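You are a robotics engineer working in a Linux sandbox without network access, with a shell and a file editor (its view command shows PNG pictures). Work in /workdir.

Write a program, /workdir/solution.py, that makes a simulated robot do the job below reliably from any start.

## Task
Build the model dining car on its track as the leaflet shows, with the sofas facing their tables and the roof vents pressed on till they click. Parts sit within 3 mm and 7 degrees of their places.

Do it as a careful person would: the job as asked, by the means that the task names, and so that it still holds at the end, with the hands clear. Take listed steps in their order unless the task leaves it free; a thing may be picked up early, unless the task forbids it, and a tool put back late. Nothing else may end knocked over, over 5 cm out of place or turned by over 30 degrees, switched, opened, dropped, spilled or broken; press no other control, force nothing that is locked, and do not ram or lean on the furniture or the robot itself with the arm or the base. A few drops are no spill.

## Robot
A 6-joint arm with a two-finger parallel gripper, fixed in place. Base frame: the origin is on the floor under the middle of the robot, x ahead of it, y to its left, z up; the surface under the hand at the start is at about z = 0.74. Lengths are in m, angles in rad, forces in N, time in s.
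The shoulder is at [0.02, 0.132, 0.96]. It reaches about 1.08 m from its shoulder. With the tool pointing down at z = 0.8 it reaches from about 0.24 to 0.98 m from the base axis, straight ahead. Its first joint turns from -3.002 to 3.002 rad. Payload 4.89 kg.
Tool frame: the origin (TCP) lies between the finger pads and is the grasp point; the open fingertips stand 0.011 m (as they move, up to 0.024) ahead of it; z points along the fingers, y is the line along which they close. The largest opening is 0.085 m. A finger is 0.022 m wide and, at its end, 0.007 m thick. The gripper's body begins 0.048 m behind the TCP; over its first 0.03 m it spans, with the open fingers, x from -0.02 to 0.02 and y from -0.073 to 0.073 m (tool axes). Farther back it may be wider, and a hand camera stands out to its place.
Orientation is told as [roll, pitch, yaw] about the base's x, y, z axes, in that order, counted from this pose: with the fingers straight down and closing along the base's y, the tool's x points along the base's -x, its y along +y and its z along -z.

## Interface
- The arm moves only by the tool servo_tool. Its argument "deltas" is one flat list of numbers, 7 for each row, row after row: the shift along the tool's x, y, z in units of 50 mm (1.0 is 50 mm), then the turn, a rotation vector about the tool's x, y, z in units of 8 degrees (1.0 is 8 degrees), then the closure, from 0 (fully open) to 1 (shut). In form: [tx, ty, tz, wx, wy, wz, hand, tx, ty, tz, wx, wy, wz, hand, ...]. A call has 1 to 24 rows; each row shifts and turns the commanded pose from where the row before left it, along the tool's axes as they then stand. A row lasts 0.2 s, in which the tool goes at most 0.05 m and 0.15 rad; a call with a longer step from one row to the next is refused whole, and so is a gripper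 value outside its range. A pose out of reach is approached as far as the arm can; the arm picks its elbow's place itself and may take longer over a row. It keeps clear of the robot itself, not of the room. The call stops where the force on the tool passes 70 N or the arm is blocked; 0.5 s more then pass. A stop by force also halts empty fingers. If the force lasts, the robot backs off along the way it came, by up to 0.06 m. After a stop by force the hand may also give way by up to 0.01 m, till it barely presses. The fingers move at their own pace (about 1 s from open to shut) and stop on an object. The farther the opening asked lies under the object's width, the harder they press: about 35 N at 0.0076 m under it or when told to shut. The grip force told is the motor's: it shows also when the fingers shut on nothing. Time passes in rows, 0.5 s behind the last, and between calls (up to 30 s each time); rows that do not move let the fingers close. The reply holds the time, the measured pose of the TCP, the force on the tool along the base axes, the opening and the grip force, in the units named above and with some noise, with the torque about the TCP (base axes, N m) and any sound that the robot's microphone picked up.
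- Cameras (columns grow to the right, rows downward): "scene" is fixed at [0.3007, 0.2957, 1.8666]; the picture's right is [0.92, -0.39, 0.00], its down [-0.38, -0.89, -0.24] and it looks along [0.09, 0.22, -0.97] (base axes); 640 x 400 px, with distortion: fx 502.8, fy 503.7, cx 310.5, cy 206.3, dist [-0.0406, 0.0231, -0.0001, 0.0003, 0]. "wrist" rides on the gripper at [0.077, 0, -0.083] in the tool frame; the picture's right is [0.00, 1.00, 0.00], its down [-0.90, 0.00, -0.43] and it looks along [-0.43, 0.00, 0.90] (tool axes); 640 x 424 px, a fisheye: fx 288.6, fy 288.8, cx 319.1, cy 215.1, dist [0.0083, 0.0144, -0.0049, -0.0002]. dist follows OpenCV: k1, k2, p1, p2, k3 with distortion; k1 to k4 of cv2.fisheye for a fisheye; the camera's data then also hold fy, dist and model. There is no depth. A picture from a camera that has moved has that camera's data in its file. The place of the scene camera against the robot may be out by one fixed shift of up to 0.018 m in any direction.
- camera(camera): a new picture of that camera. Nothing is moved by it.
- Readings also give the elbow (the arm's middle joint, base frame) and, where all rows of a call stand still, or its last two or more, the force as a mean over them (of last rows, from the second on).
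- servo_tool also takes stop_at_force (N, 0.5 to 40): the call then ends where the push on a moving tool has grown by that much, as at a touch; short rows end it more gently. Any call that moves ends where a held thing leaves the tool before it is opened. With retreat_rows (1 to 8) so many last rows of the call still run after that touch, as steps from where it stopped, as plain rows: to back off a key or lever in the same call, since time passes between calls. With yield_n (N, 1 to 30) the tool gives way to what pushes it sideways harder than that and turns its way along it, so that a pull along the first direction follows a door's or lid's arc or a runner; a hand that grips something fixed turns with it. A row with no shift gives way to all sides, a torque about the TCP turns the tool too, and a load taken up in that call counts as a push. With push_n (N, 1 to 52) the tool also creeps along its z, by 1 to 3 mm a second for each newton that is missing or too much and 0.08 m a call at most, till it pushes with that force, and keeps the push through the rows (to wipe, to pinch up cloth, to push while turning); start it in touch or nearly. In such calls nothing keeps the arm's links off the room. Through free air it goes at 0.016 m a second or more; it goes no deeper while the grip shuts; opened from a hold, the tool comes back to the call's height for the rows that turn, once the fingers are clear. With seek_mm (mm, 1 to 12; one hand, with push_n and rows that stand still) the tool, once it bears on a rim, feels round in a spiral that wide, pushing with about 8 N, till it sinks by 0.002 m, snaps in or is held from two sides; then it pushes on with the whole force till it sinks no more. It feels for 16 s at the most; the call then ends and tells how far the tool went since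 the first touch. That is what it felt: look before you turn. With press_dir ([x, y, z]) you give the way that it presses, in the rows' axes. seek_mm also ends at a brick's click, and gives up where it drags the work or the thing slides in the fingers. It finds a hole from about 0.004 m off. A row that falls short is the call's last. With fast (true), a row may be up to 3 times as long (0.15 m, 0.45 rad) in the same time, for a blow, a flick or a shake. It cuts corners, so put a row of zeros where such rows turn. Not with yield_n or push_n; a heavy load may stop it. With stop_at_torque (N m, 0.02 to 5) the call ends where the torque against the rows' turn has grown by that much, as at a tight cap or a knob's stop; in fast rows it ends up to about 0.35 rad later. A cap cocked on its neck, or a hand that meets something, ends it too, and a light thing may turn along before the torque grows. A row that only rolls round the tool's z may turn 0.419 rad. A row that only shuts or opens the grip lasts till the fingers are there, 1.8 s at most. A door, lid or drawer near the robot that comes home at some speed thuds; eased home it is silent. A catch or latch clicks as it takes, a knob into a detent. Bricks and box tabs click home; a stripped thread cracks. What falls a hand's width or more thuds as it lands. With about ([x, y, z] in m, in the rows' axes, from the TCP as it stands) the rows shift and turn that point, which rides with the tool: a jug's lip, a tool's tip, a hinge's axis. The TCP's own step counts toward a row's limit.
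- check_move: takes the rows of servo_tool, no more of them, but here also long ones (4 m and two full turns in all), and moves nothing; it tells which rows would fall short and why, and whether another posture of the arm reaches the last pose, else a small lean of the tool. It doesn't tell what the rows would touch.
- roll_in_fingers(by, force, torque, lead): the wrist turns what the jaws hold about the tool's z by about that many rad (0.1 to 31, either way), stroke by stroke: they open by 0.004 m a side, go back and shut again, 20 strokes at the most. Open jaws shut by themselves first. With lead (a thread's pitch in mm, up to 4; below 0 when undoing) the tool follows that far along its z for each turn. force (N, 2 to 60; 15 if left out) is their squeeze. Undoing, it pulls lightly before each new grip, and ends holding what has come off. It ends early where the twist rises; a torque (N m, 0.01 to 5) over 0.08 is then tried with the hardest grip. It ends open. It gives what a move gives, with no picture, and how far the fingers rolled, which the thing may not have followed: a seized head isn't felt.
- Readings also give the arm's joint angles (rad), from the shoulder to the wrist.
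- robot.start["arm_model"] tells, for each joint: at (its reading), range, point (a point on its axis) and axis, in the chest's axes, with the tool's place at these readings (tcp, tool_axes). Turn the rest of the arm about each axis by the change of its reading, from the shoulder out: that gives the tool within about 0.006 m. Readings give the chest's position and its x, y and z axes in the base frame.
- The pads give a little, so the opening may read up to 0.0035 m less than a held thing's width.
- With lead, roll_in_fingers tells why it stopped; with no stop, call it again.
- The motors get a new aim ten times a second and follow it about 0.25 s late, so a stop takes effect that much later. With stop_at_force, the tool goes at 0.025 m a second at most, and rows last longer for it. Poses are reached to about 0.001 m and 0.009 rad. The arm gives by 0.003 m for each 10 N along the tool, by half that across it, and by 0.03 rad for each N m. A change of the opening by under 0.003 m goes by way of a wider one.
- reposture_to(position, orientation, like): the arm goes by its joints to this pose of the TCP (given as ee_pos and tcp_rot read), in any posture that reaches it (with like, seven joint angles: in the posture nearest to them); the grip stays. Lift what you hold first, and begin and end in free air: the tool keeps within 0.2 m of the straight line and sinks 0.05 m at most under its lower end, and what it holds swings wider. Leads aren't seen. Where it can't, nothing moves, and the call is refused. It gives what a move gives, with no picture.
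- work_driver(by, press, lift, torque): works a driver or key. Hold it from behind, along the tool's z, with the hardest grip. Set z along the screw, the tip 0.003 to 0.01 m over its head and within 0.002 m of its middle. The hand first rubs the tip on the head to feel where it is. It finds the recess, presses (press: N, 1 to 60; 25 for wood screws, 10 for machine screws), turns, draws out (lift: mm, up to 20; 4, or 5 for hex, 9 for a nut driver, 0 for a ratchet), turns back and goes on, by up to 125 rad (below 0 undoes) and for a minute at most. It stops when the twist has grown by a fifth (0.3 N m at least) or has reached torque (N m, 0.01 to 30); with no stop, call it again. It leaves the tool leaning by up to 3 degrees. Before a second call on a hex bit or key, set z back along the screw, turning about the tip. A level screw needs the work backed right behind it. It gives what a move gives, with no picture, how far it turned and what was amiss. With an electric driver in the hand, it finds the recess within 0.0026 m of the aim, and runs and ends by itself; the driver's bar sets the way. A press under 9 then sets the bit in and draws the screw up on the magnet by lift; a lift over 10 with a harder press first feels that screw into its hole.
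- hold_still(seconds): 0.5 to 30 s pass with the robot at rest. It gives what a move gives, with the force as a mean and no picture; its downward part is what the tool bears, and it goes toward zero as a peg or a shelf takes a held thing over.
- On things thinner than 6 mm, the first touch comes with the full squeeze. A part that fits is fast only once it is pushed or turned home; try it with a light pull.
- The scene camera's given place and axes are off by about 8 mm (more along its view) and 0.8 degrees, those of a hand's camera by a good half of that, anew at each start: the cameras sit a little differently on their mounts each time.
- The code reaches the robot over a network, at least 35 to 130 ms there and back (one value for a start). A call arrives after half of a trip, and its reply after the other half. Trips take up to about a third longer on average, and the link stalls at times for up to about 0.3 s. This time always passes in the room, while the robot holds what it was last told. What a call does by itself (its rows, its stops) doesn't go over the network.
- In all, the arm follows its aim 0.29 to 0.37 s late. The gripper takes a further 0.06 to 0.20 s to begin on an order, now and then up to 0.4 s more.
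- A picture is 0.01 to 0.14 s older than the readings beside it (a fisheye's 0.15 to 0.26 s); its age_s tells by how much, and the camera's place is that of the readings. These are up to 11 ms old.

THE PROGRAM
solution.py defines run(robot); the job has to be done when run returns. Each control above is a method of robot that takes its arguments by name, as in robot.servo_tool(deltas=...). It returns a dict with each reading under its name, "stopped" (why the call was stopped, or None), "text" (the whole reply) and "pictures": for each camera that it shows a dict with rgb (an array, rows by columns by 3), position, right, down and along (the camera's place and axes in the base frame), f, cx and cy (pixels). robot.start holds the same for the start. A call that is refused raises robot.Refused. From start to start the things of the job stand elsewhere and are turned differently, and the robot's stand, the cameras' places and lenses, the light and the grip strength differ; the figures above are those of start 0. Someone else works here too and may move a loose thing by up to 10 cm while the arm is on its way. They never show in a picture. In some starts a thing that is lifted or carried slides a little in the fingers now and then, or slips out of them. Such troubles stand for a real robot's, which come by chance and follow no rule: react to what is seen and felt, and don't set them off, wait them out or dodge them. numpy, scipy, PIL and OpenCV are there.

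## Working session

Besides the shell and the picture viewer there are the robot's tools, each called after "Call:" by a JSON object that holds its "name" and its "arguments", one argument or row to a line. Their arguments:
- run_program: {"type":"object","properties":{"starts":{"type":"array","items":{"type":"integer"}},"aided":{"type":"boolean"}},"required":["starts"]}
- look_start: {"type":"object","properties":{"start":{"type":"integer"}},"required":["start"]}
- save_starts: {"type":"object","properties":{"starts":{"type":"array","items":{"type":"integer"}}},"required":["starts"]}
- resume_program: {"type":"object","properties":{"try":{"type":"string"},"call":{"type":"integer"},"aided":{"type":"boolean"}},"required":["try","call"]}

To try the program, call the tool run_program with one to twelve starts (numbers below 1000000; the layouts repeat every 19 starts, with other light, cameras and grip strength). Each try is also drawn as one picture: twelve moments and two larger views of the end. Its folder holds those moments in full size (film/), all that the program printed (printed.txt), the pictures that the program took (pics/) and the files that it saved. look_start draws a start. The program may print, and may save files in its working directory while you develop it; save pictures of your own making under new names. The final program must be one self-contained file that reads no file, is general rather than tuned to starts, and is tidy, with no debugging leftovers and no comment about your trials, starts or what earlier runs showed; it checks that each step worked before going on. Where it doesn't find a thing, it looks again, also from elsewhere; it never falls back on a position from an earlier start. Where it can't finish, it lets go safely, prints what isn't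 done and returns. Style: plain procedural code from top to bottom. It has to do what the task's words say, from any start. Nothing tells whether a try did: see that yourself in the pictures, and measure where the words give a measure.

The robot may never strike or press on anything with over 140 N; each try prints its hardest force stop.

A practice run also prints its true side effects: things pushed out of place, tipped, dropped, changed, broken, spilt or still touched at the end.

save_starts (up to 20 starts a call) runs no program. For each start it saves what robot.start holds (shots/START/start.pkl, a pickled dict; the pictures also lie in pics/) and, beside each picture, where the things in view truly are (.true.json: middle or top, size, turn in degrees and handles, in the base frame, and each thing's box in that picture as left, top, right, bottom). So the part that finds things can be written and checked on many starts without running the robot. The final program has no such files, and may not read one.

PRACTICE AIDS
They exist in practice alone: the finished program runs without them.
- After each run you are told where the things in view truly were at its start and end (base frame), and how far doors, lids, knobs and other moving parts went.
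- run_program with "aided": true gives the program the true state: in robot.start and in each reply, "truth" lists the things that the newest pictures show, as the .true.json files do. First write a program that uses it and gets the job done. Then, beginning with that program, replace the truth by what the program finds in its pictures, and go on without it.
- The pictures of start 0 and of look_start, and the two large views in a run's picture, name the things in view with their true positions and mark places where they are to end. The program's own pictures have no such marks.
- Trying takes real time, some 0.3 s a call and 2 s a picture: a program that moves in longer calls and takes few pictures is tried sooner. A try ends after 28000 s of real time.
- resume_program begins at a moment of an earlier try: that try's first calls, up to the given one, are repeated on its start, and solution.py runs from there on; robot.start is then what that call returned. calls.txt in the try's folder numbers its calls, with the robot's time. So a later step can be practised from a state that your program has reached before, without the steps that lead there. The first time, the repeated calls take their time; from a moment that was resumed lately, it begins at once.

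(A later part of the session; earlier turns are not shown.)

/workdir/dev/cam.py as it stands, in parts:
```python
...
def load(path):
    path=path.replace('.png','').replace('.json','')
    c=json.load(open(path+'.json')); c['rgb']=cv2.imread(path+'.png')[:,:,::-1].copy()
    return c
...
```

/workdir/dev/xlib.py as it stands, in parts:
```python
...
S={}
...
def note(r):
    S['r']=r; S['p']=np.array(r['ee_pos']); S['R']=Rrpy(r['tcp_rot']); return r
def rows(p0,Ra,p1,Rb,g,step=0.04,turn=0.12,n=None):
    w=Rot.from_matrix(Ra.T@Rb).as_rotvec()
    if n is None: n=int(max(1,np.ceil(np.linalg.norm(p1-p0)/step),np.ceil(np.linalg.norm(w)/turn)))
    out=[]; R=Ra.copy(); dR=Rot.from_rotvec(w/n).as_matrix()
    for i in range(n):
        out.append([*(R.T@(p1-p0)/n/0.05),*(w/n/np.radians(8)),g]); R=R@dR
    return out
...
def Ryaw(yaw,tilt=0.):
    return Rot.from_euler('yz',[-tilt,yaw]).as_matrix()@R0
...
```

Call:
{"name": "run_program", "arguments": {
  "starts": [0],
  "aided": true
}}

```text
start 0: the program ran to its end; ended at 90 s after 82 calls; force stops 0; side effects: none; picture: runs/006_start0/film.png
truly, at the start (base frame, m): bogie middle [0.188, 0.695, 0.755], turned 7.0 degrees; bogie middle [0.856, 0.302, 0.755], turned -71.0 degrees; carriage floor middle [0.405, 0.365, 0.781], turned 146.0 degrees; model sofa middle [0.309, 0.634, 0.754], turned -124.0 degrees; model sofa middle [0.286, 0.58, 0.754], turned 147.0 degrees; model sofa middle [0.622, 0.254, 0.754], turned -11.0 degrees; model sofa middle [0.657, 0.317, 0.754], turned 159.0 degrees; model table middle [0.378, 0.847, 0.75], turned -158.0 degrees; model table middle [0.251, 0.534, 0.75], turned 142.0 degrees; model counter middle [0.065, 0.66, 0.759], turned 31.0 degrees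; carriage end middle [0.598, 0.154, 0.765], turned 78.0 degrees; carriage end middle [0.7, 0.21, 0.765], turned 175.0 degrees; window wall middle [0.304, 0.757, 0.771], turned -45.0 degrees; window wall middle [0.339, 0.792, 0.771], turned -45.0 degrees; carriage roof middle [0.559, 0.544, 0.748], turned -44.0 degrees; roof vent middle [0.673, 0.536, 0.747], turned -158.0 degrees
truly, at the end (base frame, m): bogie middle [0.188, 0.695, 0.755], turned 7.0 degrees; bogie middle [0.856, 0.302, 0.755], turned -71.0 degrees; carriage floor middle [0.405, 0.365, 0.781], turned 146.0 degrees; model sofa middle [0.309, 0.634, 0.754], turned -124.0 degrees; model sofa middle [0.286, 0.58, 0.754], turned 147.0 degrees; model sofa middle [0.622, 0.254, 0.754], turned -11.0 degrees; model sofa middle [0.657, 0.317, 0.754], turned 159.0 degrees; model table middle [0.378, 0.847, 0.75], turned -158.0 degrees; model table middle [0.251, 0.534, 0.75], turned 142.0 degrees; model counter middle [0.065, 0.66, 0.759], turned 31.0 degrees; carriage end middle [0.598, 0.154, 0.765], turned 78.0 degrees; carriage end middle [0.7, 0.21, 0.765], turned 175.0 degrees; window wall middle [0.304, 0.757, 0.771], turned -45.0 degrees; window wall middle [0.339, 0.792, 0.771], turned -45.0 degrees; carriage roof middle [0.559, 0.544, 0.748], turned -44.0 degrees; roof vent middle [0.673, 0.536, 0.747], turned -158.0 degrees
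28, 2.147, 1.566, -0.164] [0.5, 0.6, 0.0] None 61.2
+2roll         [  1.4  -0.3 -23.9] [ 7. -3.  6.] [0.642, 0.415, 0.0, 1.724, 2.145, 1.566, -0.164] [-0.1, 0.8, -0.3] None 62.2
+2roll         [  1.5  -0.3 -23.8] [ 7. -3.  6.] [0.642, 0.415, 0.0, 1.726, 2.147, 1.566, -0.164] [1.4, -0.3, -1.0] None 63.1
+2roll         [  1.5  -0.3 -23.8] [ 7. -3.  6.] [0.642, 0.415, 0.0, 1.726, 2.147, 1.566, -0.164] [-0.5, 0.2, -1.1] None 64.0
+2roll         [  1.5  -0.4 -23.8] [16. -6. 15.] [0.641, 0.412, 0.0, 1.733, 2.157, 1.562, -0.175] [0.5, -0.5, -0.3] None 65.0
corr0          [-0.3  1.4 -1.2] [3. 3. 1.] [0.648, 0.391, 0.0, 1.693, 2.084, 1.567, -0.154] [0.5, 1.2, -0.4] None 69.3
corr1          [ 0.3  0.1 -0.2] [ 0. -6. -1.] [0.648, 0.387, 0.0, 1.696, 2.087, 1.574, -0.152] [-0.4, 0.0, 0.5] None 70.2
corr2          [-0.1 -0.9 -0.4] [-4.  7. -0.] [0.646, 0.389, 0.0, 1.689, 2.07, 1.571, -0.154] [0.7, -0.3, 0.5] None 71.2
corr3          [0.3 0.  0.8] [-1. -5. -0.] [0.648, 0.386, 0.0, 1.695, 2.084, 1.574, -0.152] [-0.6, -0.2, 0.1] None 72.2
corr0          [ 0.4 -1.5 -0.7] [-1. -1. -1.] [0.646, 0.386, 0.0, 1.698, 2.086, 1.573, -0.155] [0.2, 0.2, 1.1] None 76.0
corr1          [-0.9  1.1 -0.9] [-3. -3. -1.] [0.651, 0.389, 0.0, 1.693, 2.082, 1.574, -0.148] [-0.1, 0.0, 0.0] None 77.0
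corr2          [-0.2 -0.3  0.4] [ 1.  6. -1.] [0.646, 0.387, 0.0, 1.691, 2.075, 1.567, -0.155] [0.1, -0.5, 0.5] None 77.9
corr3          [ 0.2 -0.1  0.5] [ 5. -5. -1.] [0.646, 0.384, 0.0, 1.7, 2.093, 1.571, -0.154] [-1.0, -0.7, -0.1] None 78.9
corr0          [-1.7  1.3  1.1] [ 3.  7. -1.] [0.648, 0.386, 0.0, 1.691, 2.073, 1.564, -0.152] [0.2, -0.9, 0.1] None 81.5
corr1          [-0.4 -0.6  0.1] [ 0. -3. -0.] [0.648, 0.386, 0.0, 1.698, 2.086, 1.573, -0.152] [0.2, -0.4, -0.2] None 82.5
corr2          [0.1 0.7 0. ] [ 0. -3. -0.] [0.648, 0.387, 0.0, 1.695, 2.084, 1.573, -0.152] [-0.2, -0.6, -0.6] None 83.4
corr3          [ 0.6 -0.6 -0.5] [ 0. -3. -0.] [0.646, 0.387, 0.0, 1.696, 2.086, 1.573, -0.154] [-1.0, -0.4, 0.2] None 84.4
corr0          [-0.4  0.5 -1.3] [-2. -5. -6.] [0.649, 0.387, 0.0, 1.696, 2.087, 1.574, -0.145] [-0.6, 0.2, 0.6] None 87.1
corr1          [ 0.4 -0.4  0.8] [5. 5. 3.] [0.644, 0.386, 0.0, 1.693, 2.077, 1.564, -0.161] [0.3, 0.0, -0.4] None 88.0
corr2          [-0.1  0.   0.6] [ 1. -4.  3.] [0.648, 0.386, 0.0, 1.696, 2.084, 1.573, -0.155] [0.5, 0.1, -0.3] None 88.9
corr3          [ 0.   0.  -0.9] [-7. -0. -6.] [0.649, 0.391, 0.0, 1.689, 2.075, 1.576, -0.145] [-0.1, 0.4, -0.2] None 89.9
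```

```bash
cd /workdir; cat runs/006_start0/printed.txt
```

```text
go             [0.3 0.2 2. ] [-4.  3. -1.] [0.648, 0.387, 0.0, 1.686, 2.068, 1.573, -0.152] [0.3, 1.0, -0.2] None 2.2
hold           [0.3 0.  1.9] [-0.  3. -2.] [0.646, 0.386, 0.0, 1.689, 2.073, 1.571, -0.152] [-0.1, -0.3, -0.2] [0.19, -0.11, 0.09] 3.3
hold           [0.3 0.  1.9] [-0.  3. -2.] [0.646, 0.386, 0.0, 1.689, 2.073, 1.571, -0.152] [0.2, 0.2, 0.3] [-0.02, 0.1, 0.13] 4.4
hold           [0.3 0.  1.9] [-0.  3. -2.] [0.646, 0.386, 0.0, 1.689, 2.073, 1.571, -0.152] [-0.7, -0.5, 0.0] [-0.08, 0.05, -0.18] 5.5
zero           [0.3 0.  1.9] [-0.  3. -2.] [0.646, 0.386, 0.0, 1.689, 2.073, 1.571, -0.152] [0.0, 0.0, 0.0] [0.02, 0.02, -0.25] 6.5
zero           [0.3 0.  1.9] [-0.  3. -2.] [0.646, 0.386, 0.0, 1.689, 2.073, 1.571, -0.152] [0.3, 0.7, -0.3] [0.09, -0.36, -0.19] 7.4
zero           [0.3 0.  1.9] [-0.  3. -2.] [0.646, 0.386, 0.0, 1.689, 2.073, 1.571, -0.152] [0.9, -0.1, 0.5] [-0.24, 0.11, 0.02] 8.3
zero           [0.3 0.  1.9] [-0.  3. -2.] [0.646, 0.386, 0.0, 1.689, 2.073, 1.571, -0.152] [-0.1, 0.4, 0.8] [0.15, -0.07, -0.07] 9.3
corr           [ 0.3 -0.1 -0.2] [-0.  3. -2.] [0.646, 0.389, 0.0, 1.693, 2.079, 1.571, -0.152] [0.1, -0.2, 0.6] None 10.2
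corr           [-0.7  0.3 -0.1] [-3. -6.  6.] [0.651, 0.387, 0.0, 1.696, 2.086, 1.578, -0.155] [-0.3, -0.2, -0.3] None 11.2
corr           [ 0.2  0.  -1.3] [-0.  3. -2.] [0.646, 0.389, 0.0, 1.693, 2.08, 1.569, -0.152] [0.1, -0.7, -0.8] None 12.1
corr           [0.2 0.  0. ] [-0.  3. -2.] [0.646, 0.387, 0.0, 1.693, 2.079, 1.571, -0.152] [1.2, 1.1, -0.4] None 13.1
corr           [-0.6  0.5  0. ] [-1.  1. -2.] [0.648, 0.387, 0.0, 1.693, 2.079, 1.571, -0.15] [0.2, -0.3, -0.2] None 14.0
corr           [0.1 0.  0.1] [ 7. -3.  6.] [0.644, 0.384, 0.0, 1.7, 2.091, 1.566, -0.162] [-0.9, -1.2, -0.3] None 14.9
+0.2x          [ 0.9 -0.5  0.1] [ 7. -3.  6.] [0.644, 0.386, 0.0, 1.698, 2.089, 1.566, -0.164] [0.1, -0.8, 0.6] None 15.9
+0.2x          [ 0.9 -0.5  0.1] [ 7. -3.  6.] [0.644, 0.386, 0.0, 1.698, 2.089, 1.566, -0.164] [-0.8, -0.4, -0.1] None 16.8
+0.2x          [ 0.9 -0.5  0.1] [ 7. -3.  6.] [0.644, 0.386, 0.0, 1.698, 2.089, 1.566, -0.164] [0.3, 0.2, -0.1] None 17.8
+0.2x          [ 0.9 -0.5  0.1] [ 7. -3.  6.] [0.644, 0.386, 0.0, 1.698, 2.089, 1.566, -0.164] [-0.1, -0.9, 0.3] None 18.7
+0.2x          [ 0.9 -0.5  0.1] [ 7. -3.  6.] [0.644, 0.386, 0.0, 1.698, 2.089, 1.566, -0.164] [-0.5, -0.2, -0.3] None 19.7
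+0.2x          [ 0.9 -0.5  0.1] [ 7. -3.  6.] [0.644, 0.386, 0.0, 1.698, 2.089, 1.566, -0.164] [-0.2, 0.5, -0.6] None 20.6
+0.2x          [ 0.9 -0.5  0.1] [ 7. -3.  6.] [0.644, 0.386, 0.0, 1.698, 2.089, 1.566, -0.164] [0.4, -0.6, 0.2] None 21.6
+0.2x          [ 0.9 -0.5  0.1] [ 7. -3.  6.] [0.644, 0.386, 0.0, 1.698, 2.089, 1.566, -0.164] [-0.8, 0.5, -1.0] None 22.5
-0.2x          [ 0.9 -0.5  0.1] [ 7. -3.  6.] [0.644, 0.386, 0.0, 1.698, 2.089, 1.566, -0.164] [0.2, 1.1, 0.3] None 23.4
-0.2x          [ 1.7 -0.8  0.1] [ 7. -3.  6.] [0.642, 0.386, 0.0, 1.698, 2.089, 1.566, -0.164] [0.6, 0.1, 0.0] None 24.4
-0.2x          [ 1.8 -0.8  0.1] [ 7. -3.  6.] [0.642, 0.386, 0.0, 1.698, 2.089, 1.566, -0.164] [-0.6, -1.1, 0.2] None 25.3
-0.2x          [ 1.8 -0.8  0.1] [ 7. -3.  6.] [0.642, 0.386, 0.0, 1.698, 2.089, 1.566, -0.164] [-0.2, 1.1, -1.0] None 26.3
-0.2x          [ 1.8 -0.8  0.1] [ 7. -3.  6.] [0.642, 0.386, 0.0, 1.698, 2.089, 1.566, -0.164] [0.1, -0.7, -0.2] None 27.2
-0.2x          [ 1.  -0.2  0.2] [ 7. -3.  6.] [0.644, 0.386, 0.0, 1.698, 2.089, 1.566, -0.162] [0.1, -0.2, 0.2] None 28.2
-0.2x          [ 1.  -0.2  0.2] [ 7. -3.  6.] [0.644, 0.386, 0.0, 1.698, 2.089, 1.566, -0.164] [-0.1, -0.2, -0.4] None 29.1
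-0.2x          [ 0.3 -2.  -0.1] [ 7. -3.  6.] [0.642, 0.38, 0.0, 1.705, 2.091, 1.566, -0.164] [-0.2, 0.2, -0.4] None 30.1
+1y            [ 0.7 -1.  -0.7] [ 7. -3.  6.] [0.642, 0.384, 0.0, 1.702, 2.093, 1.566, -0.164] [0.1, -0.2, -0.6] None 31.0
+1y            [0.2 0.2 0.1] [ 7. -3.  6.] [0.646, 0.384, 0.0, 1.7, 2.089, 1.566, -0.162] [0.1, 0.3, 0.1] None 32.0
+1y            [0.6 1.2 0.3] [ 7. -3.  6.] [0.646, 0.387, 0.0, 1.696, 2.089, 1.566, -0.161] [0.2, -0.3, 0.2] None 32.9
+1y            [0.5 3.  0.1] [ 7. -3.  6.] [0.649, 0.389, 0.0, 1.691, 2.087, 1.566, -0.157] [0.2, 0.1, -0.4] None 33.8
+1y            [-0.1  4.4  0.1] [ 7. -3.  6.] [0.651, 0.391, 0.0, 1.689, 2.086, 1.566, -0.155] [0.3, 0.3, 0.2] None 34.8
-1y            [0.5 3.3 0.2] [ 7. -3.  6.] [0.649, 0.389, 0.0, 1.691, 2.087, 1.566, -0.159] [0.8, 1.1, 0.4] None 35.7
-1y            [0.2 2.2 0.2] [ 7. -3.  6.] [0.648, 0.387, 0.0, 1.695, 2.089, 1.566, -0.159] [-0.3, 0.2, 0.0] None 36.6
-1y            [ 0.8  0.9 -0.1] [ 7. -3.  6.] [0.646, 0.386, 0.0, 1.696, 2.089, 1.566, -0.161] [-0.1, 0.2, 0.1] None 37.6
-1y            [ 0.7  1.  -0.1] [ 7. -3.  6.] [0.646, 0.386, 0.0, 1.696, 2.089, 1.566, -0.161] [-0.1, -0.1, 0.3] None 38.5
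-1y            [-0.2 -0.6 -0.8] [ 7. -3.  6.] [0.644, 0.384, 0.0, 1.703, 2.093, 1.566, -0.162] [-0.7, -0.4, 0.1] None 39.5
-3z            [-0.1 -0.8 -3.9] [ 7. -3.  6.] [0.644, 0.387, 0.0, 1.707, 2.1, 1.566, -0.162] [0.3, 0.5, -0.1] None 40.4
-3z            [-0.2 -0.8 -6.9] [ 7. -3.  6.] [0.644, 0.391, 0.0, 1.71, 2.107, 1.566, -0.162] [0.5, -0.4, 1.2] None 41.4
-3z            [  0.   -0.9 -10. ] [ 7. -3.  6.] [0.644, 0.394, 0.0, 1.714, 2.115, 1.566, -0.162] [-0.3, 0.6, 0.1] None 42.3
-3z            [ -0.1  -0.8 -13. ] [ 7. -3.  6.] [0.644, 0.398, 0.0, 1.717, 2.122, 1.566, -0.162] [-0.2, 0.3, 0.6] None 43.2
-3z            [  0.7  -1.  -16.2] [ 7. -3.  6.] [0.642, 0.403, 0.0, 1.719, 2.128, 1.566, -0.164] [-0.1, -0.5, -0.3] None 44.2
-3z            [  0.   -0.9 -18.6] [ 7. -3.  6.] [0.644, 0.405, 0.0, 1.724, 2.135, 1.566, -0.162] [0.7, -0.2, 0.5] None 45.1
-3z            [  0.1  -0.9 -21.7] [ 7. -3.  6.] [0.644, 0.41, 0.0, 1.728, 2.143, 1.566, -0.162] [-0.5, -0.8, 0.2] None 46.1
-3z            [  0.9  -1.3 -24.7] [ 7. -3.  6.] [0.642, 0.414, 0.0, 1.73, 2.15, 1.566, -0.164] [-0.1, -0.2, 0.2] None 47.0
+10z           [  0.5  -0.5 -14.9] [ 7. -3.  6.] [0.644, 0.401, 0.0, 1.717, 2.126, 1.566, -0.162] [-0.7, 0.4, 0.3] None 48.8
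+10z           [ 0.1 -0.4 -4. ] [ 7. -3.  6.] [0.644, 0.389, 0.0, 1.705, 2.1, 1.566, -0.162] [0.5, -0.6, 0.2] None 50.5
+10z           [-0.2 -0.6  6.2] [ 7. -3.  6.] [0.644, 0.377, 0.0, 1.693, 2.075, 1.566, -0.162] [-0.3, 0.7, -0.5] None 52.3
-10z           [ 0.6 -0.3 -4.3] [ 7. -3.  6.] [0.644, 0.389, 0.0, 1.705, 2.1, 1.566, -0.162] [0.6, 0.2, -1.1] None 54.0
-10z           [  0.2  -0.6 -14.8] [ 7. -3.  6.] [0.644, 0.401, 0.0, 1.719, 2.126, 1.566, -0.162] [-0.5, -0.8, -0.3] None 55.7
-10z           [  1.1  -1.2 -24. ] [ 7. -3.  6.] [0.642, 0.414, 0.0, 1.728, 2.147, 1.566, -0.164] [0.7, 0.3, 0.0] None 57.5
+2yaw          [  1.1  -1.3 -24. ] [ 7. -3.  6.] [0.642, 0.414, 0.0, 1.728, 2.147, 1.566, -0.164] [0.6, 0.2, -0.6] None 58.4
+2yaw          [  1.1  -1.2 -24. ] [ 7. -3.  6.] [0.642, 0.414, 0.0, 1.728, 2.147, 1.566, -0.164] [0.4, 0.4, -0.4] None 59.4
+2yaw          [  1.1  -1.2 -24. ] [ 7. -3.  6.] [0.642, 0.414, 0.0, 1.728, 2.147, 1.566, -0.164] [0.4, -0.2, -0.9] None 60.3
+2yaw          [  1.1  -1.2 -24. ] [ 7. -3.  6.] [0.642, 0.414, 0.0, 1.728, 2.147, 1.566, -0.164] [0.5, 0.6, 0.0] None 61.2
+2roll         [  1.4  -0.3 -23.9] [ 7. -3.  6.] [0.642, 0.415, 0.0, 1.724, 2.145, 1.566, -0.164] [-0.1, 0.8, -0.3] None 62.2
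+2roll         [  1.5  -0.3 -23.8] [ 7. -3.  6.] [0.642, 0.415, 0.0, 1.726, 2.147, 1.566, -0.164] [1.4, -0.3, -1.0] None 63.1
+2roll         [  1.5  -0.3 -23.8] [ 7. -3.  6.] [0.642, 0.415, 0.0, 1.726, 2.147, 1.566, -0.164] [-0.5, 0.2, -1.1] None 64.0
+2roll         [  1.5  -0.4 -23.8] [16. -6. 15.] [0.641, 0.412, 0.0, 1.733, 2.157, 1.562, -0.175] [0.5, -0.5, -0.3] None 65.0
corr0          [-0.3  1.4 -1.2] [3. 3. 1.] [0.648, 0.391, 0.0, 1.693, 2.084, 1.567, -0.154] [0.5, 1.2, -0.4] None 69.3
corr1          [ 0.3  0.1 -0.2] [ 0. -6. -1.] [0.648, 0.387, 0.0, 1.696, 2.087, 1.574, -0.152] [-0.4, 0.0, 0.5] None 70.2
corr2          [-0.1 -0.9 -0.4] [-4.  7. -0.] [0.646, 0.389, 0.0, 1.689, 2.07, 1.571, -0.154] [0.7, -0.3, 0.5] None 71.2
corr3          [0.3 0.  0.8] [-1. -5. -0.] [0.648, 0.386, 0.0, 1.695, 2.084, 1.574, -0.152] [-0.6, -0.2, 0.1] None 72.2
corr0          [ 0.4 -1.5 -0.7] [-1. -1. -1.] [0.646, 0.386, 0.0, 1.698, 2.086, 1.573, -0.155] [0.2, 0.2, 1.1] None 76.0
corr1          [-0.9  1.1 -0.9] [-3. -3. -1.] [0.651, 0.389, 0.0, 1.693, 2.082, 1.574, -0.148] [-0.1, 0.0, 0.0] None 77.0
corr2          [-0.2 -0.3  0.4] [ 1.  6. -1.] [0.646, 0.387, 0.0, 1.691, 2.075, 1.567, -0.155] [0.1, -0.5, 0.5] None 77.9
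corr3          [ 0.2 -0.1  0.5] [ 5. -5. -1.] [0.646, 0.384, 0.0, 1.7, 2.093, 1.571, -0.154] [-1.0, -0.7, -0.1] None 78.9
corr0          [-1.7  1.3  1.1] [ 3.  7. -1.] [0.648, 0.386, 0.0, 1.691, 2.073, 1.564, -0.152] [0.2, -0.9, 0.1] None 81.5
corr1          [-0.4 -0.6  0.1] [ 0. -3. -0.] [0.648, 0.386, 0.0, 1.698, 2.086, 1.573, -0.152] [0.2, -0.4, -0.2] None 82.5
corr2          [0.1 0.7 0. ] [ 0. -3. -0.] [0.648, 0.387, 0.0, 1.695, 2.084, 1.573, -0.152] [-0.2, -0.6, -0.6] None 83.4
corr3          [ 0.6 -0.6 -0.5] [ 0. -3. -0.] [0.646, 0.387, 0.0, 1.696, 2.086, 1.573, -0.154] [-1.0, -0.4, 0.2] None 84.4
corr0          [-0.4  0.5 -1.3] [-2. -5. -6.] [0.649, 0.387, 0.0, 1.696, 2.087, 1.574, -0.145] [-0.6, 0.2, 0.6] None 87.1
corr1          [ 0.4 -0.4  0.8] [5. 5. 3.] [0.644, 0.386, 0.0, 1.693, 2.077, 1.564, -0.161] [0.3, 0.0, -0.4] None 88.0
corr2          [-0.1  0.   0.6] [ 1. -4.  3.] [0.648, 0.386, 0.0, 1.696, 2.084, 1.573, -0.155] [0.5, 0.1, -0.3] None 88.9
corr3          [ 0.   0.  -0.9] [-7. -0. -6.] [0.649, 0.391, 0.0, 1.689, 2.075, 1.576, -0.145] [-0.1, 0.4, -0.2] None 89.9
```

```bash
cd /workdir/dev; cat > x1.py <<'EOF'
def run(robot):
    note(robot.start)
    C={'p':S['p'].copy(),'R':S['R'].copy()}
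    log=[]
    def cmd(t,p,R,**kw):
        rr=rows(C['p'],C['R'],np.array(p,float),R,0.)
        r=note(robot.servo_tool(deltas=[float(x) for row in rr for x in row],**kw))
        C['p']=np.array(p,float); C['R']=R
        log.append((t,C['p'],C['R'],S['p'],S['R'],r['joint angles'],r['stopped']))
    R=Ryaw(0.8); P=np.array([0.46,0.47,0.92])
    cmd('go',P,R)
    for ax in range(3):
        for i in list(range(1,16))+list(range(14,-1,-1)): cmd('t%d'%ax,P+np.eye(3)[ax]*0.0003*i,R)
    for ax in range(3):
        for i in list(range(1,11))+list(range(9,-1,-1)): cmd('r%d'%ax,P,Rot.from_rotvec(np.eye(3)[ax]*0.0025*i).as_matrix()@R)
    rng=np.random.default_rng(0)
    for i in range(30):
        cmd('rand',P+rng.uniform(-1,1,3)*[0.12,0.12,0.03],Ryaw(0.8+rng.uniform(-1,1)))
    cmd('go',P,R)
    for i in range(1,12): cmd('saf',P+np.eye(3)[0]*0.0003*i,R,stop_at_force=10)
    pickle.dump(log,open('log.pkl','wb'))
EOF
cat xlib.py x1.py > ../solution.py
```

```text
(no output)
```

Call:
{"name": "run_program", "arguments": {
  "starts": [0],
  "aided": true
}}

```text
start 0: the program ran to its end; ended at 217 s after 193 calls; force stops 0; side effects: none; picture: runs/007_start0/film.png
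truly, at the start (base frame, m): bogie middle [0.188, 0.695, 0.755], turned 7.0 degrees; bogie middle [0.856, 0.302, 0.755], turned -71.0 degrees; carriage floor middle [0.405, 0.365, 0.781], turned 146.0 degrees; model sofa middle [0.309, 0.634, 0.754], turned -124.0 degrees; model sofa middle [0.286, 0.58, 0.754], turned 147.0 degrees; model sofa middle [0.622, 0.254, 0.754], turned -11.0 degrees; model sofa middle [0.657, 0.317, 0.754], turned 159.0 degrees; model table middle [0.378, 0.847, 0.75], turned -158.0 degrees; model table middle [0.251, 0.534, 0.75], turned 142.0 degrees; model counter middle [0.065, 0.66, 0.759], turned 31.0 degrees; carriage end middle [0.598, 0.154, 0.765], turned 78.0 degrees; carriage end middle [0.7, 0.21, 0.765], turned 175.0 degrees; window wall middle [0.304, 0.757, 0.771], turned -45.0 degrees; window wall middle [0.339, 0.792, 0.771], turned -45.0 degrees; carriage roof middle [0.559, 0.544, 0.748], turned -44.0 degrees; roof vent middle [0.673, 0.536, 0.747], turned -158.0 degrees
truly, at the end (base frame, m): bogie middle [0.188, 0.695, 0.755], turned 7.0 degrees; bogie middle [0.856, 0.302, 0.755], turned -71.0 degrees; carriage floor middle [0.405, 0.365, 0.781], turned 146.0 degrees; model sofa middle [0.309, 0.634, 0.754], turned -124.0 degrees; model sofa middle [0.286, 0.58, 0.754], turned 147.0 degrees; model sofa middle [0.622, 0.254, 0.754], turned -11.0 degrees; model sofa middle [0.657, 0.317, 0.754], turned 159.0 degrees; model table middle [0.378, 0.847, 0.75], turned -158.0 degrees; model table middle [0.251, 0.534, 0.75], turned 142.0 degrees; model counter middle [0.065, 0.66, 0.759], turned 31.0 degrees; carriage end middle [0.598, 0.154, 0.765], turned 78.0 degrees; carriage end middle [0.7, 0.21, 0.765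], turned 175.0 degrees; window wall middle [0.304, 0.757, 0.771], turned -45.0 degrees; window wall middle [0.339, 0.792, 0.771], turned -45.0 degrees; carriage roof middle [0.559, 0.544, 0.748], turned -44.0 degrees; roof vent middle [0.673, 0.536, 0.747], turned -158.0 degrees
```

```bash
cd /workdir/dev; python3 -c "
from cam import *
L=pickle.load(open('../runs/007_start0/log.pkl','rb'))
P=L[0][1];R=L[0][2]
for t,cp,cR,p,Rm,j,s in L:
  if t=='rand': print(t,np.round((p-cp)*1e3,1),np.round(Rot.from_matrix(Rm@cR.T).as_rotvec()*1e3,0))
  else: print(t,np.round((cp-P)*1e3,1),np.round(Rot.from_matrix(cR@R.T).as_rotvec()*1e3,1),np.round((p-P)*1e3,1),np.round(Rot.from_matrix(Rm@R.T).as_rotvec()*1e3,0))
"
```

```text
go [0. 0. 0.] [0. 0. 0.] [0.4 0.2 1.8] [-5.  2.  1.]
t0 [0.3 0.  0. ] [0. 0. 0.] [0.4 0.1 1.8] [-1.  1. -1.]
t0 [0.6 0.  0. ] [0. 0. 0.] [0.5 0.1 0.7] [-1.  1. -1.]
t0 [0.9 0.  0. ] [0. 0. 0.] [0.5 0.1 0.9] [-1.  1. -1.]
t0 [1.2 0.  0. ] [0. 0. 0.] [0.5 0.1 0.9] [-1.  1. -1.]
t0 [1.5 0.  0. ] [0. 0. 0.] [1.5 0.5 0.1] [-1.  1. -1.]
t0 [1.8 0.  0. ] [0. 0. 0.] [1.4 0.5 0.1] [-1.  1. -1.]
t0 [2.1 0.  0. ] [0. 0. 0.] [1.4 0.5 0.1] [-1.  1. -1.]
t0 [2.4 0.  0. ] [0. 0. 0.] [1.4 0.5 0.1] [-1.  1. -1.]
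t0 [2.7 0.  0. ] [0. 0. 0.] [1.4 0.5 0.1] [-1.  1. -1.]
t0 [3. 0. 0.] [0. 0. 0.] [ 2.4  0.3 -0.1] [-1.  1. -1.]
t0 [3.3 0.  0. ] [0. 0. 0.] [ 3.2 -0.3  0. ] [-1.  1. -1.]
t0 [3.6 0.  0. ] [0. 0. 0.] [ 3.3 -0.3  0. ] [-1.  1. -1.]
t0 [3.9 0.  0. ] [0. 0. 0.] [ 3.3 -0.3  0. ] [-1.  1. -1.]
t0 [4.2 0.  0. ] [0. 0. 0.] [ 3.3 -0.3  0. ] [-1.  1. -1.]
t0 [4.5 0.  0. ] [0. 0. 0.] [4.2 0.2 0. ] [-1.  1. -1.]
t0 [4.2 0.  0. ] [0. 0. 0.] [ 2.9 -0.2  0. ] [ 0.  0. -1.]
t0 [3.9 0.  0. ] [0. 0. 0.] [ 3.  -0.3 -0.1] [-1.  1. -1.]
t0 [3.6 0.  0. ] [0. 0. 0.] [ 3.1 -0.3  1. ] [-1.  1. -1.]
t0 [3.3 0.  0. ] [0. 0. 0.] [ 3.1 -0.3  1. ] [-1.  1. -1.]
t0 [3. 0. 0.] [0. 0. 0.] [ 3.1 -0.2 -0.1] [-1.  1. -1.]
t0 [2.7 0.  0. ] [0. 0. 0.] [ 3.1 -0.3 -0.1] [-1.  1. -1.]
t0 [2.4 0.  0. ] [0. 0. 0.] [ 3.1 -0.3 -0.1] [-1.  1. -1.]
t0 [2.1 0.  0. ] [0. 0. 0.] [2.4 0.1 0. ] [-1.  1. -1.]
t0 [1.8 0.  0. ] [0. 0. 0.] [ 2.4  0.1 -0.1] [-1.  1. -1.]
t0 [1.5 0.  0. ] [0. 0. 0.] [ 1.9 -0.7  0.1] [-1.  1. -1.]
t0 [1.2 0.  0. ] [0. 0. 0.] [ 0.7 -1.3  0. ] [ 0.  0. -1.]
t0 [0.9 0.  0. ] [0. 0. 0.] [ 0.9 -1.3 -0.1] [-1.  1. -1.]
t0 [0.6 0.  0. ] [0. 0. 0.] [ 0.9 -1.3 -0.1] [-1.  1. -1.]
t0 [0.3 0.  0. ] [0. 0. 0.] [ 0.1 -0.9 -0.1] [-1.  1. -1.]
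t0 [0. 0. 0.] [0. 0. 0.] [ 0.1 -0.9 -0.1] [-1.  1. -1.]
t1 [0.  0.3 0. ] [0. 0. 0.] [-0.6  0.6  0. ] [-1.  1. -1.]
t1 [0.  0.6 0. ] [0. 0. 0.] [-0.6  0.6  0. ] [-1.  1. -1.]
t1 [0.  0.9 0. ] [0. 0. 0.] [-0.6  0.6  0. ] [-1.  1. -1.]
t1 [0.  1.2 0. ] [0. 0. 0.] [ 0.1  1.2 -0.1] [-1.  1. -1.]
t1 [0.  1.5 0. ] [0. 0. 0.] [0.1 1.3 0. ] [-1.  1. -1.]
t1 [0.  1.8 0. ] [0. 0. 0.] [0.1 1.3 0. ] [-1.  1. -1.]
t1 [0.  2.1 0. ] [0. 0. 0.] [0.1 1.3 0. ] [-1.  1. -1.]
t1 [0.  2.4 0. ] [0. 0. 0.] [-1.   1.8 -0.7] [-1.  1. -1.]
t1 [0.  2.7 0. ] [0. 0. 0.] [-0.5  2.7 -0.7] [-1.  1. -1.]
t1 [0. 3. 0.] [0. 0. 0.] [-0.4  2.7 -0.7] [-1.  1. -1.]
t1 [0.  3.3 0. ] [0. 0. 0.] [-0.4  2.7 -0.6] [-1.  1. -1.]
t1 [0.  3.6 0. ] [0. 0. 0.] [-0.4  2.7 -0.6] [-1.  1. -1.]
t1 [0.  3.9 0. ] [0. 0. 0.] [ 0.   3.6 -0.6] [-1.  1. -1.]
t1 [0.  4.2 0. ] [0. 0. 0.] [ 0.1  3.6 -0.5] [-1.  1. -1.]
t1 [0.  4.5 0. ] [0. 0. 0.] [ 0.1  3.6 -0.5] [-1.  1. -1.]
t1 [0.  4.2 0. ] [0. 0. 0.] [ 0.1  3.6 -0.5] [-1.  1. -1.]
t1 [0.  3.9 0. ] [0. 0. 0.] [-0.2  3.4  0.3] [-1.  1. -1.]
t1 [0.  3.6 0. ] [0. 0. 0.] [-0.2  3.4  0.1] [-1.  1. -1.]
t1 [0.  3.3 0. ] [0. 0. 0.] [-0.2  3.4  0.1] [-1.  1. -1.]
t1 [0. 3. 0.] [0. 0. 0.] [-0.5  2.5  0.1] [-1.  1. -1.]
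t1 [0.  2.7 0. ] [0. 0. 0.] [-0.5  2.5  0.1] [-1.  1. -1.]
t1 [0.  2.4 0. ] [0. 0. 0.] [-0.6  2.6  0.1] [-1.  1. -1.]
t1 [0.  2.1 0. ] [0. 0. 0.] [0.3 2.2 0. ] [-1.  1. -1.]
t1 [0.  1.8 0. ] [0. 0. 0.] [0.  1.3 0.2] [-1.  1. -1.]
t1 [0.  1.5 0. ] [0. 0. 0.] [0.  1.3 0.2] [-1.  1. -1.]
t1 [0.  1.2 0. ] [0. 0. 0.] [0.  1.3 0.2] [-1.  1. -1.]
t1 [0.  0.9 0. ] [0. 0. 0.] [1.  0.9 0.1] [-1.  1. -1.]
t1 [0.  0.6 0. ] [0. 0. 0.] [ 1.  -0.4  0.2] [-1.  1. -1.]
t1 [0.  0.3 0. ] [0. 0. 0.] [ 0.9 -0.4  0.2] [-1.  1. -1.]
t1 [0. 0. 0.] [0. 0. 0.] [ 0.9 -0.5  0.2] [-1.  1. -1.]
t2 [0.  0.  0.3] [0. 0. 0.] [ 0.4 -0.2  1.3] [-1.  1. -1.]
t2 [0.  0.  0.6] [0. 0. 0.] [ 0.4 -0.2  1.3] [-1.  1. -1.]
t2 [0.  0.  0.9] [0. 0. 0.] [ 0.4 -0.2  1.3] [-1.  1. -1.]
t2 [0.  0.  1.2] [0. 0. 0.] [ 0.4 -0.2  1.3] [-1.  1. -1.]
t2 [0.  0.  1.5] [0. 0. 0.] [ 0.7 -0.3  2.1] [-1.  1. -1.]
t2 [0.  0.  1.8] [0. 0. 0.] [ 0.7 -0.3  2.1] [-1.  1. -1.]
t2 [0.  0.  2.1] [0. 0. 0.] [ 0.7 -0.3  2.1] [-1.  1. -1.]
t2 [0.  0.  2.4] [0. 0. 0.] [ 0.7 -0.3  2.1] [-1.  1. -1.]
t2 [0.  0.  2.7] [0. 0. 0.] [ 0.6 -0.2  3.1] [-1.  1. -1.]
t2 [0. 0. 3.] [0. 0. 0.] [ 0.6 -0.2  3.1] [-1.  1. -1.]
t2 [0.  0.  3.3] [0. 0. 0.] [ 0.6 -0.2  3.1] [-1.  1. -1.]
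t2 [0.  0.  3.6] [0. 0. 0.] [ 0.6 -0.2  3.1] [-1.  1. -1.]
t2 [0.  0.  3.9] [0. 0. 0.] [ 0.6 -0.3  4.1] [-1.  1. -1.]
t2 [0.  0.  4.2] [0. 0. 0.] [ 0.6 -0.3  4. ] [-1.  1. -1.]
t2 [0.  0.  4.5] [0. 0. 0.] [ 0.6 -0.3  4. ] [-1.  1. -1.]
t2 [0.  0.  4.2] [0. 0. 0.] [ 0.6 -0.3  4. ] [-1.  1. -1.]
t2 [0.  0.  3.9] [0. 0. 0.] [ 0.6 -0.3  4. ] [-1.  1. -1.]
t2 [0.  0.  3.6] [0. 0. 0.] [ 0.6 -0.3  4. ] [-1.  1. -1.]
t2 [0.  0.  3.3] [0. 0. 0.] [ 0.6 -0.3  4. ] [-1.  1. -1.]
t2 [0. 0. 3.] [0. 0. 0.] [ 0.6 -0.2  3. ] [-1.  1. -1.]
t2 [0.  0.  2.7] [0. 0. 0.] [ 0.6 -0.2  3. ] [-1.  1. -1.]
t2 [0.  0.  2.4] [0. 0. 0.] [ 0.6 -0.2  3. ] [-1.  1. -1.]
t2 [0.  0.  2.1] [0. 0. 0.] [ 0.5 -0.3  2.1] [-1.  1. -1.]
t2 [0.  0.  1.8] [0. 0. 0.] [ 0.5 -0.3  2.1] [-1.  1. -1.]
t2 [0.  0.  1.5] [0. 0. 0.] [ 0.5 -0.3  2.1] [-1.  1. -1.]
t2 [0.  0.  1.2] [0. 0. 0.] [ 0.5 -0.3  2.1] [-1.  1. -1.]
t2 [0.  0.  0.9] [0. 0. 0.] [0.6 0.  1. ] [-1.  1. -1.]
t2 [0.  0.  0.6] [0. 0. 0.] [0.5 0.  1. ] [-1.  1. -1.]
t2 [0.  0.  0.3] [0. 0. 0.] [0.5 0.  1. ] [-1.  1. -1.]
t2 [0. 0. 0.] [0. 0. 0.] [ 0.4 -0.2  0. ] [-1.  1. -1.]
r0 [0. 0. 0.] [2.5 0.  0. ] [ 0.4 -0.2  0. ] [-1.  1. -1.]
r0 [0. 0. 0.] [ 5. -0. -0.] [ 0.5 -0.2  0. ] [ 8. -2. -1.]
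r0 [0. 0. 0.] [ 7.5 -0.  -0. ] [ 0.4 -0.3  0.1] [ 8. -2. -1.]
r0 [0. 0. 0.] [10. -0. -0.] [ 0.4 -0.3  0. ] [ 8. -2. -1.]
r0 [0. 0. 0.] [12.5  0.  -0. ] [ 0.4 -0.3  0. ] [ 8. -2. -1.]
r0 [0. 0. 0.] [15. -0.  0.] [ 0.4 -0.5  0. ] [16.  1. -1.]
r0 [0. 0. 0.] [17.5 -0.  -0. ] [ 0.3 -0.4 -0.1] [15. -0. -1.]
r0 [0. 0. 0.] [20.  0.  0.] [ 0.3 -0.4 -0.1] [15. -0. -1.]
r0 [0. 0. 0.] [22.5  0.  -0. ] [-0.7 -0.1  0. ] [22. -2. -1.]
r0 [0. 0. 0.] [25.  0.  0.] [-0.6  0.   0.2] [23. -3. -1.]
r0 [0. 0. 0.] [22.5  0.  -0. ] [-0.6  0.   0.1] [23. -3. -1.]
r0 [0. 0. 0.] [20.  0.  0.] [-0.6  0.   0.1] [23. -3. -1.]
r0 [0. 0. 0.] [17.5 -0.  -0. ] [0.8 0.6 0.4] [15.  1.  0.]
r0 [0. 0. 0.] [15. -0.  0.] [ 0.4 -0.6  0. ] [15.  1.  0.]
r0 [0. 0. 0.] [12.5  0.  -0. ] [ 0.4 -0.6  0. ] [15.  1.  0.]
r0 [0. 0. 0.] [10. -0. -0.] [ 0.4 -0.6  0. ] [15.  1.  0.]
r0 [0. 0. 0.] [ 7.5 -0.  -0. ] [ 0.4 -0.5  0.1] [ 7.  4. -1.]
r0 [0. 0. 0.] [ 5. -0. -0.] [ 0.5 -0.5  0. ] [ 7.  4. -1.]
r0 [0. 0. 0.] [2.5 0.  0. ] [ 0.5 -0.5  0.1] [ 4. -3. -1.]
r0 [0. 0. 0.] [0. 0. 0.] [ 0.4 -0.4  0.1] [ 4. -3. -1.]
r1 [0. 0. 0.] [0.  2.5 0. ] [-0.5  0.   0.1] [-5.  1. -1.]
r1 [0. 0. 0.] [0. 5. 0.] [-0.4  0.1  0.1] [-1.  8. -1.]
r1 [0. 0. 0.] [ 0.   7.5 -0. ] [-0.3  0.   0.1] [-1.  8. -1.]
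r1 [0. 0. 0.] [-0. 10. -0.] [-0.3  0.   0.1] [-1.  8. -1.]
r1 [0. 0. 0.] [-0.  12.5 -0. ] [-0.3  0.   0.1] [-1.  8. -1.]
r1 [0. 0. 0.] [-0. 15.  0.] [-0.2  0.   0.1] [ 3. 14. -1.]
r1 [0. 0. 0.] [ 0.  17.5 -0. ] [-0.2  0.   0.1] [ 4. 16. -1.]
r1 [0. 0. 0.] [-0. 20.  0.] [-0.2  0.   0.1] [ 4. 16. -1.]
r1 [0. 0. 0.] [-0.  22.5 -0. ] [-0.2  0.   0.1] [ 4. 16. -1.]
r1 [0. 0. 0.] [-0. 25. -0.] [-0.1  0.   0.2] [-3. 28. -1.]
r1 [0. 0. 0.] [-0.  22.5 -0. ] [ 0.3  0.8 -0.1] [-3. 28. -1.]
r1 [0. 0. 0.] [-0. 20.  0.] [0.  0.7 0. ] [ 2. 18. -1.]
r1 [0. 0. 0.] [ 0.  17.5 -0. ] [ 0.1  0.6 -0.1] [ 0. 19. -1.]
r1 [0. 0. 0.] [-0. 15.  0.] [-0.3 -0.2  0.1] [ 0. 19. -1.]
r1 [0. 0. 0.] [-0.  12.5 -0. ] [-0.4 -0.2  0.1] [-2. 11. -1.]
r1 [0. 0. 0.] [-0. 10. -0.] [-0.4 -0.2  0.1] [-2. 11. -1.]
r1 [0. 0. 0.] [ 0.   7.5 -0. ] [0.1 0.8 0.2] [-2. 11. -1.]
r1 [0. 0. 0.] [0. 5. 0.] [0.1 0.8 0.2] [-2. 11. -1.]
r1 [0. 0. 0.] [0.  2.5 0. ] [-0.5 -0.1  1.2] [ 2. -1. -1.]
r1 [0. 0. 0.] [0. 0. 0.] [-0.5 -0.1  0.9] [ 2.  2. -1.]
r2 [0. 0. 0.] [0.  0.  2.5] [-0.3  0.1  0. ] [ 2.  2. -1.]
r2 [0. 0. 0.] [0. 0. 5.] [-0.4  0.  -0.1] [3. 3. 8.]
r2 [0. 0. 0.] [0.  0.  7.5] [-0.3  0.  -0.1] [3. 3. 8.]
r2 [0. 0. 0.] [ 0.  0. 10.] [-0.4  0.  -0.1] [3. 3. 8.]
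r2 [0. 0. 0.] [ 0.   0.  12.5] [ 0.3 -1.1  0. ] [3. 3. 8.]
r2 [0. 0. 0.] [ 0.  0. 15.] [ 0.2 -1.  -0.1] [ 2.  2. 17.]
r2 [0. 0. 0.] [ 0.   0.  17.5] [ 0.2 -1.  -0.1] [ 2.  2. 17.]
r2 [0. 0. 0.] [ 0.  0. 20.] [ 0.2 -1.  -0.1] [ 2.  2. 17.]
r2 [0. 0. 0.] [ 0.   0.  22.5] [ 0.4 -0.2 -0.1] [ 2.  2. 17.]
r2 [0. 0. 0.] [ 0.  0. 25.] [ 0.5 -0.2 -0.1] [ 2.  2. 25.]
r2 [0. 0. 0.] [ 0.   0.  22.5] [ 0.5 -0.2 -0.1] [ 2.  2. 25.]
r2 [0. 0. 0.] [ 0.  0. 20.] [ 0.5 -0.2 -0.1] [ 2.  2. 25.]
r2 [0. 0. 0.] [ 0.   0.  17.5] [ 0.5 -0.2 -0.1] [ 3.  3. 17.]
r2 [0. 0. 0.] [ 0.  0. 15.] [ 0.5 -0.2  0. ] [ 3.  3. 17.]
r2 [0. 0. 0.] [ 0.   0.  12.5] [ 0.5 -0.2  0. ] [ 3.  3. 17.]
r2 [0. 0. 0.] [ 0.  0. 10.] [ 0.6 -0.1 -1.1] [3. 3. 8.]
r2 [0. 0. 0.] [0.  0.  7.5] [ 0.4 -0.3  0.1] [3. 3. 8.]
r2 [0. 0. 0.] [0. 0. 5.] [ 0.5 -0.3  0.1] [3. 3. 8.]
r2 [0. 0. 0.] [0.  0.  2.5] [ 0.5 -0.3  0.1] [3. 3. 8.]
r2 [0. 0. 0.] [0. 0. 0.] [ 0.6 -0.1  0.1] [ 3.  3. -1.]
rand [ 0.1 -0.1  0.5] [ 1.  3. -2.]
rand [-0.2 -0.3 -1. ] [-3. -1.  1.]
rand [1.6 0.4 0.2] [-2.  2.  1.]
rand [ 1.6 -0.3 -0.2] [ 3.  0. -4.]
rand [ 1.3  0.3 -0.4] [-5. -0. -2.]
rand [ 0.1 -0.7  0.8] [3. 1. 4.]
rand [ 0.2  1.6 -0.5] [-2. -0.  1.]
rand [-0.8  0.8 -1.1] [-5. -1.  2.]
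rand [-0.1  1.3  0.3] [ 0.  0. -1.]
rand [ 0.4  0.  -1.1] [-2.  4. -3.]
rand [-0.9 -0.4 -1.1] [ 6.  3. -3.]
rand [-2.   0.5 -1.3] [-6. -0. -2.]
rand [-1.9  0.4 -0.4] [-1. -5. -3.]
rand [-1.4  1.6 -3.4] [ 2.  5. -2.]
rand [-2.8  0.3 -2.3] [-5.  2.  3.]
rand [ 0.5  0.1 -0.8] [ 4.  1. -3.]
rand [-0.6  0.7 -1.3] [ 1. -5. -1.]
rand [-2.6  0.5 -2.2] [2. 0. 1.]
rand [-0.5  0.3 -0.6] [-2. -1. -2.]
rand [-0.6 -0.7 -0.6] [ 2.  1. -4.]
rand [ 0.1  0.5 -1.9] [ 5. -1. -4.]
rand [-0.8 -0.1 -2.4] [ 0. -3.  1.]
rand [-0.6 -0.1 -2.7] [ 5. -3. -1.]
rand [-1.3  0.4 -3.8] [ 2. -2. -0.]
rand [-0.1  0.5 -2.1] [0. 2. 0.]
rand [-1.1 -0.7 -2.2] [3. 0. 1.]
rand [-2.4  1.6 -1.8] [-2.  2. -4.]
rand [-0.2  0.  -2.7] [3. 4. 3.]
rand [ 0.7 -0.  -2.2] [-1.  4.  5.]
rand [ 0.6  0.6 -2.7] [-2.  4.  2.]
go [0. 0. 0.] [0. 0. 0.] [ 0.2  0.1 -2.7] [1. 2. 6.]
saf [0.3 0.  0. ] [0. 0. 0.] [ 0.3  0.  -2.7] [1. 4. 3.]
saf [0.6 0.  0. ] [0. 0. 0.] [ 0.7  1.2 -2.9] [-1.  5.  3.]
saf [0.9 0.  0. ] [0. 0. 0.] [ 0.8  1.2 -2.8] [1. 4. 3.]
saf [1.2 0.  0. ] [0. 0. 0.] [ 0.8  1.2 -2.8] [1. 4. 3.]
saf [1.5 0.  0. ] [0. 0. 0.] [ 0.8  1.2 -2.8] [1. 4. 3.]
saf [1.8 0.  0. ] [0. 0. 0.] [ 1.7  0.6 -2.8] [-1.  5.  3.]
saf [2.1 0.  0. ] [0. 0. 0.] [ 2.   1.5 -2.8] [-1.  5.  3.]
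saf [2.4 0.  0. ] [0. 0. 0.] [ 2.   1.5 -2.7] [1. 4. 3.]
saf [2.7 0.  0. ] [0. 0. 0.] [ 2.5  0.3 -2.5] [1. 4. 4.]
saf [3. 0. 0.] [0. 0. 0.] [ 2.4  0.5 -2.6] [-0.  6.  3.]
saf [3.3 0.  0. ] [0. 0. 0.] [ 2.4  0.5 -2.6] [1. 4. 3.]
```

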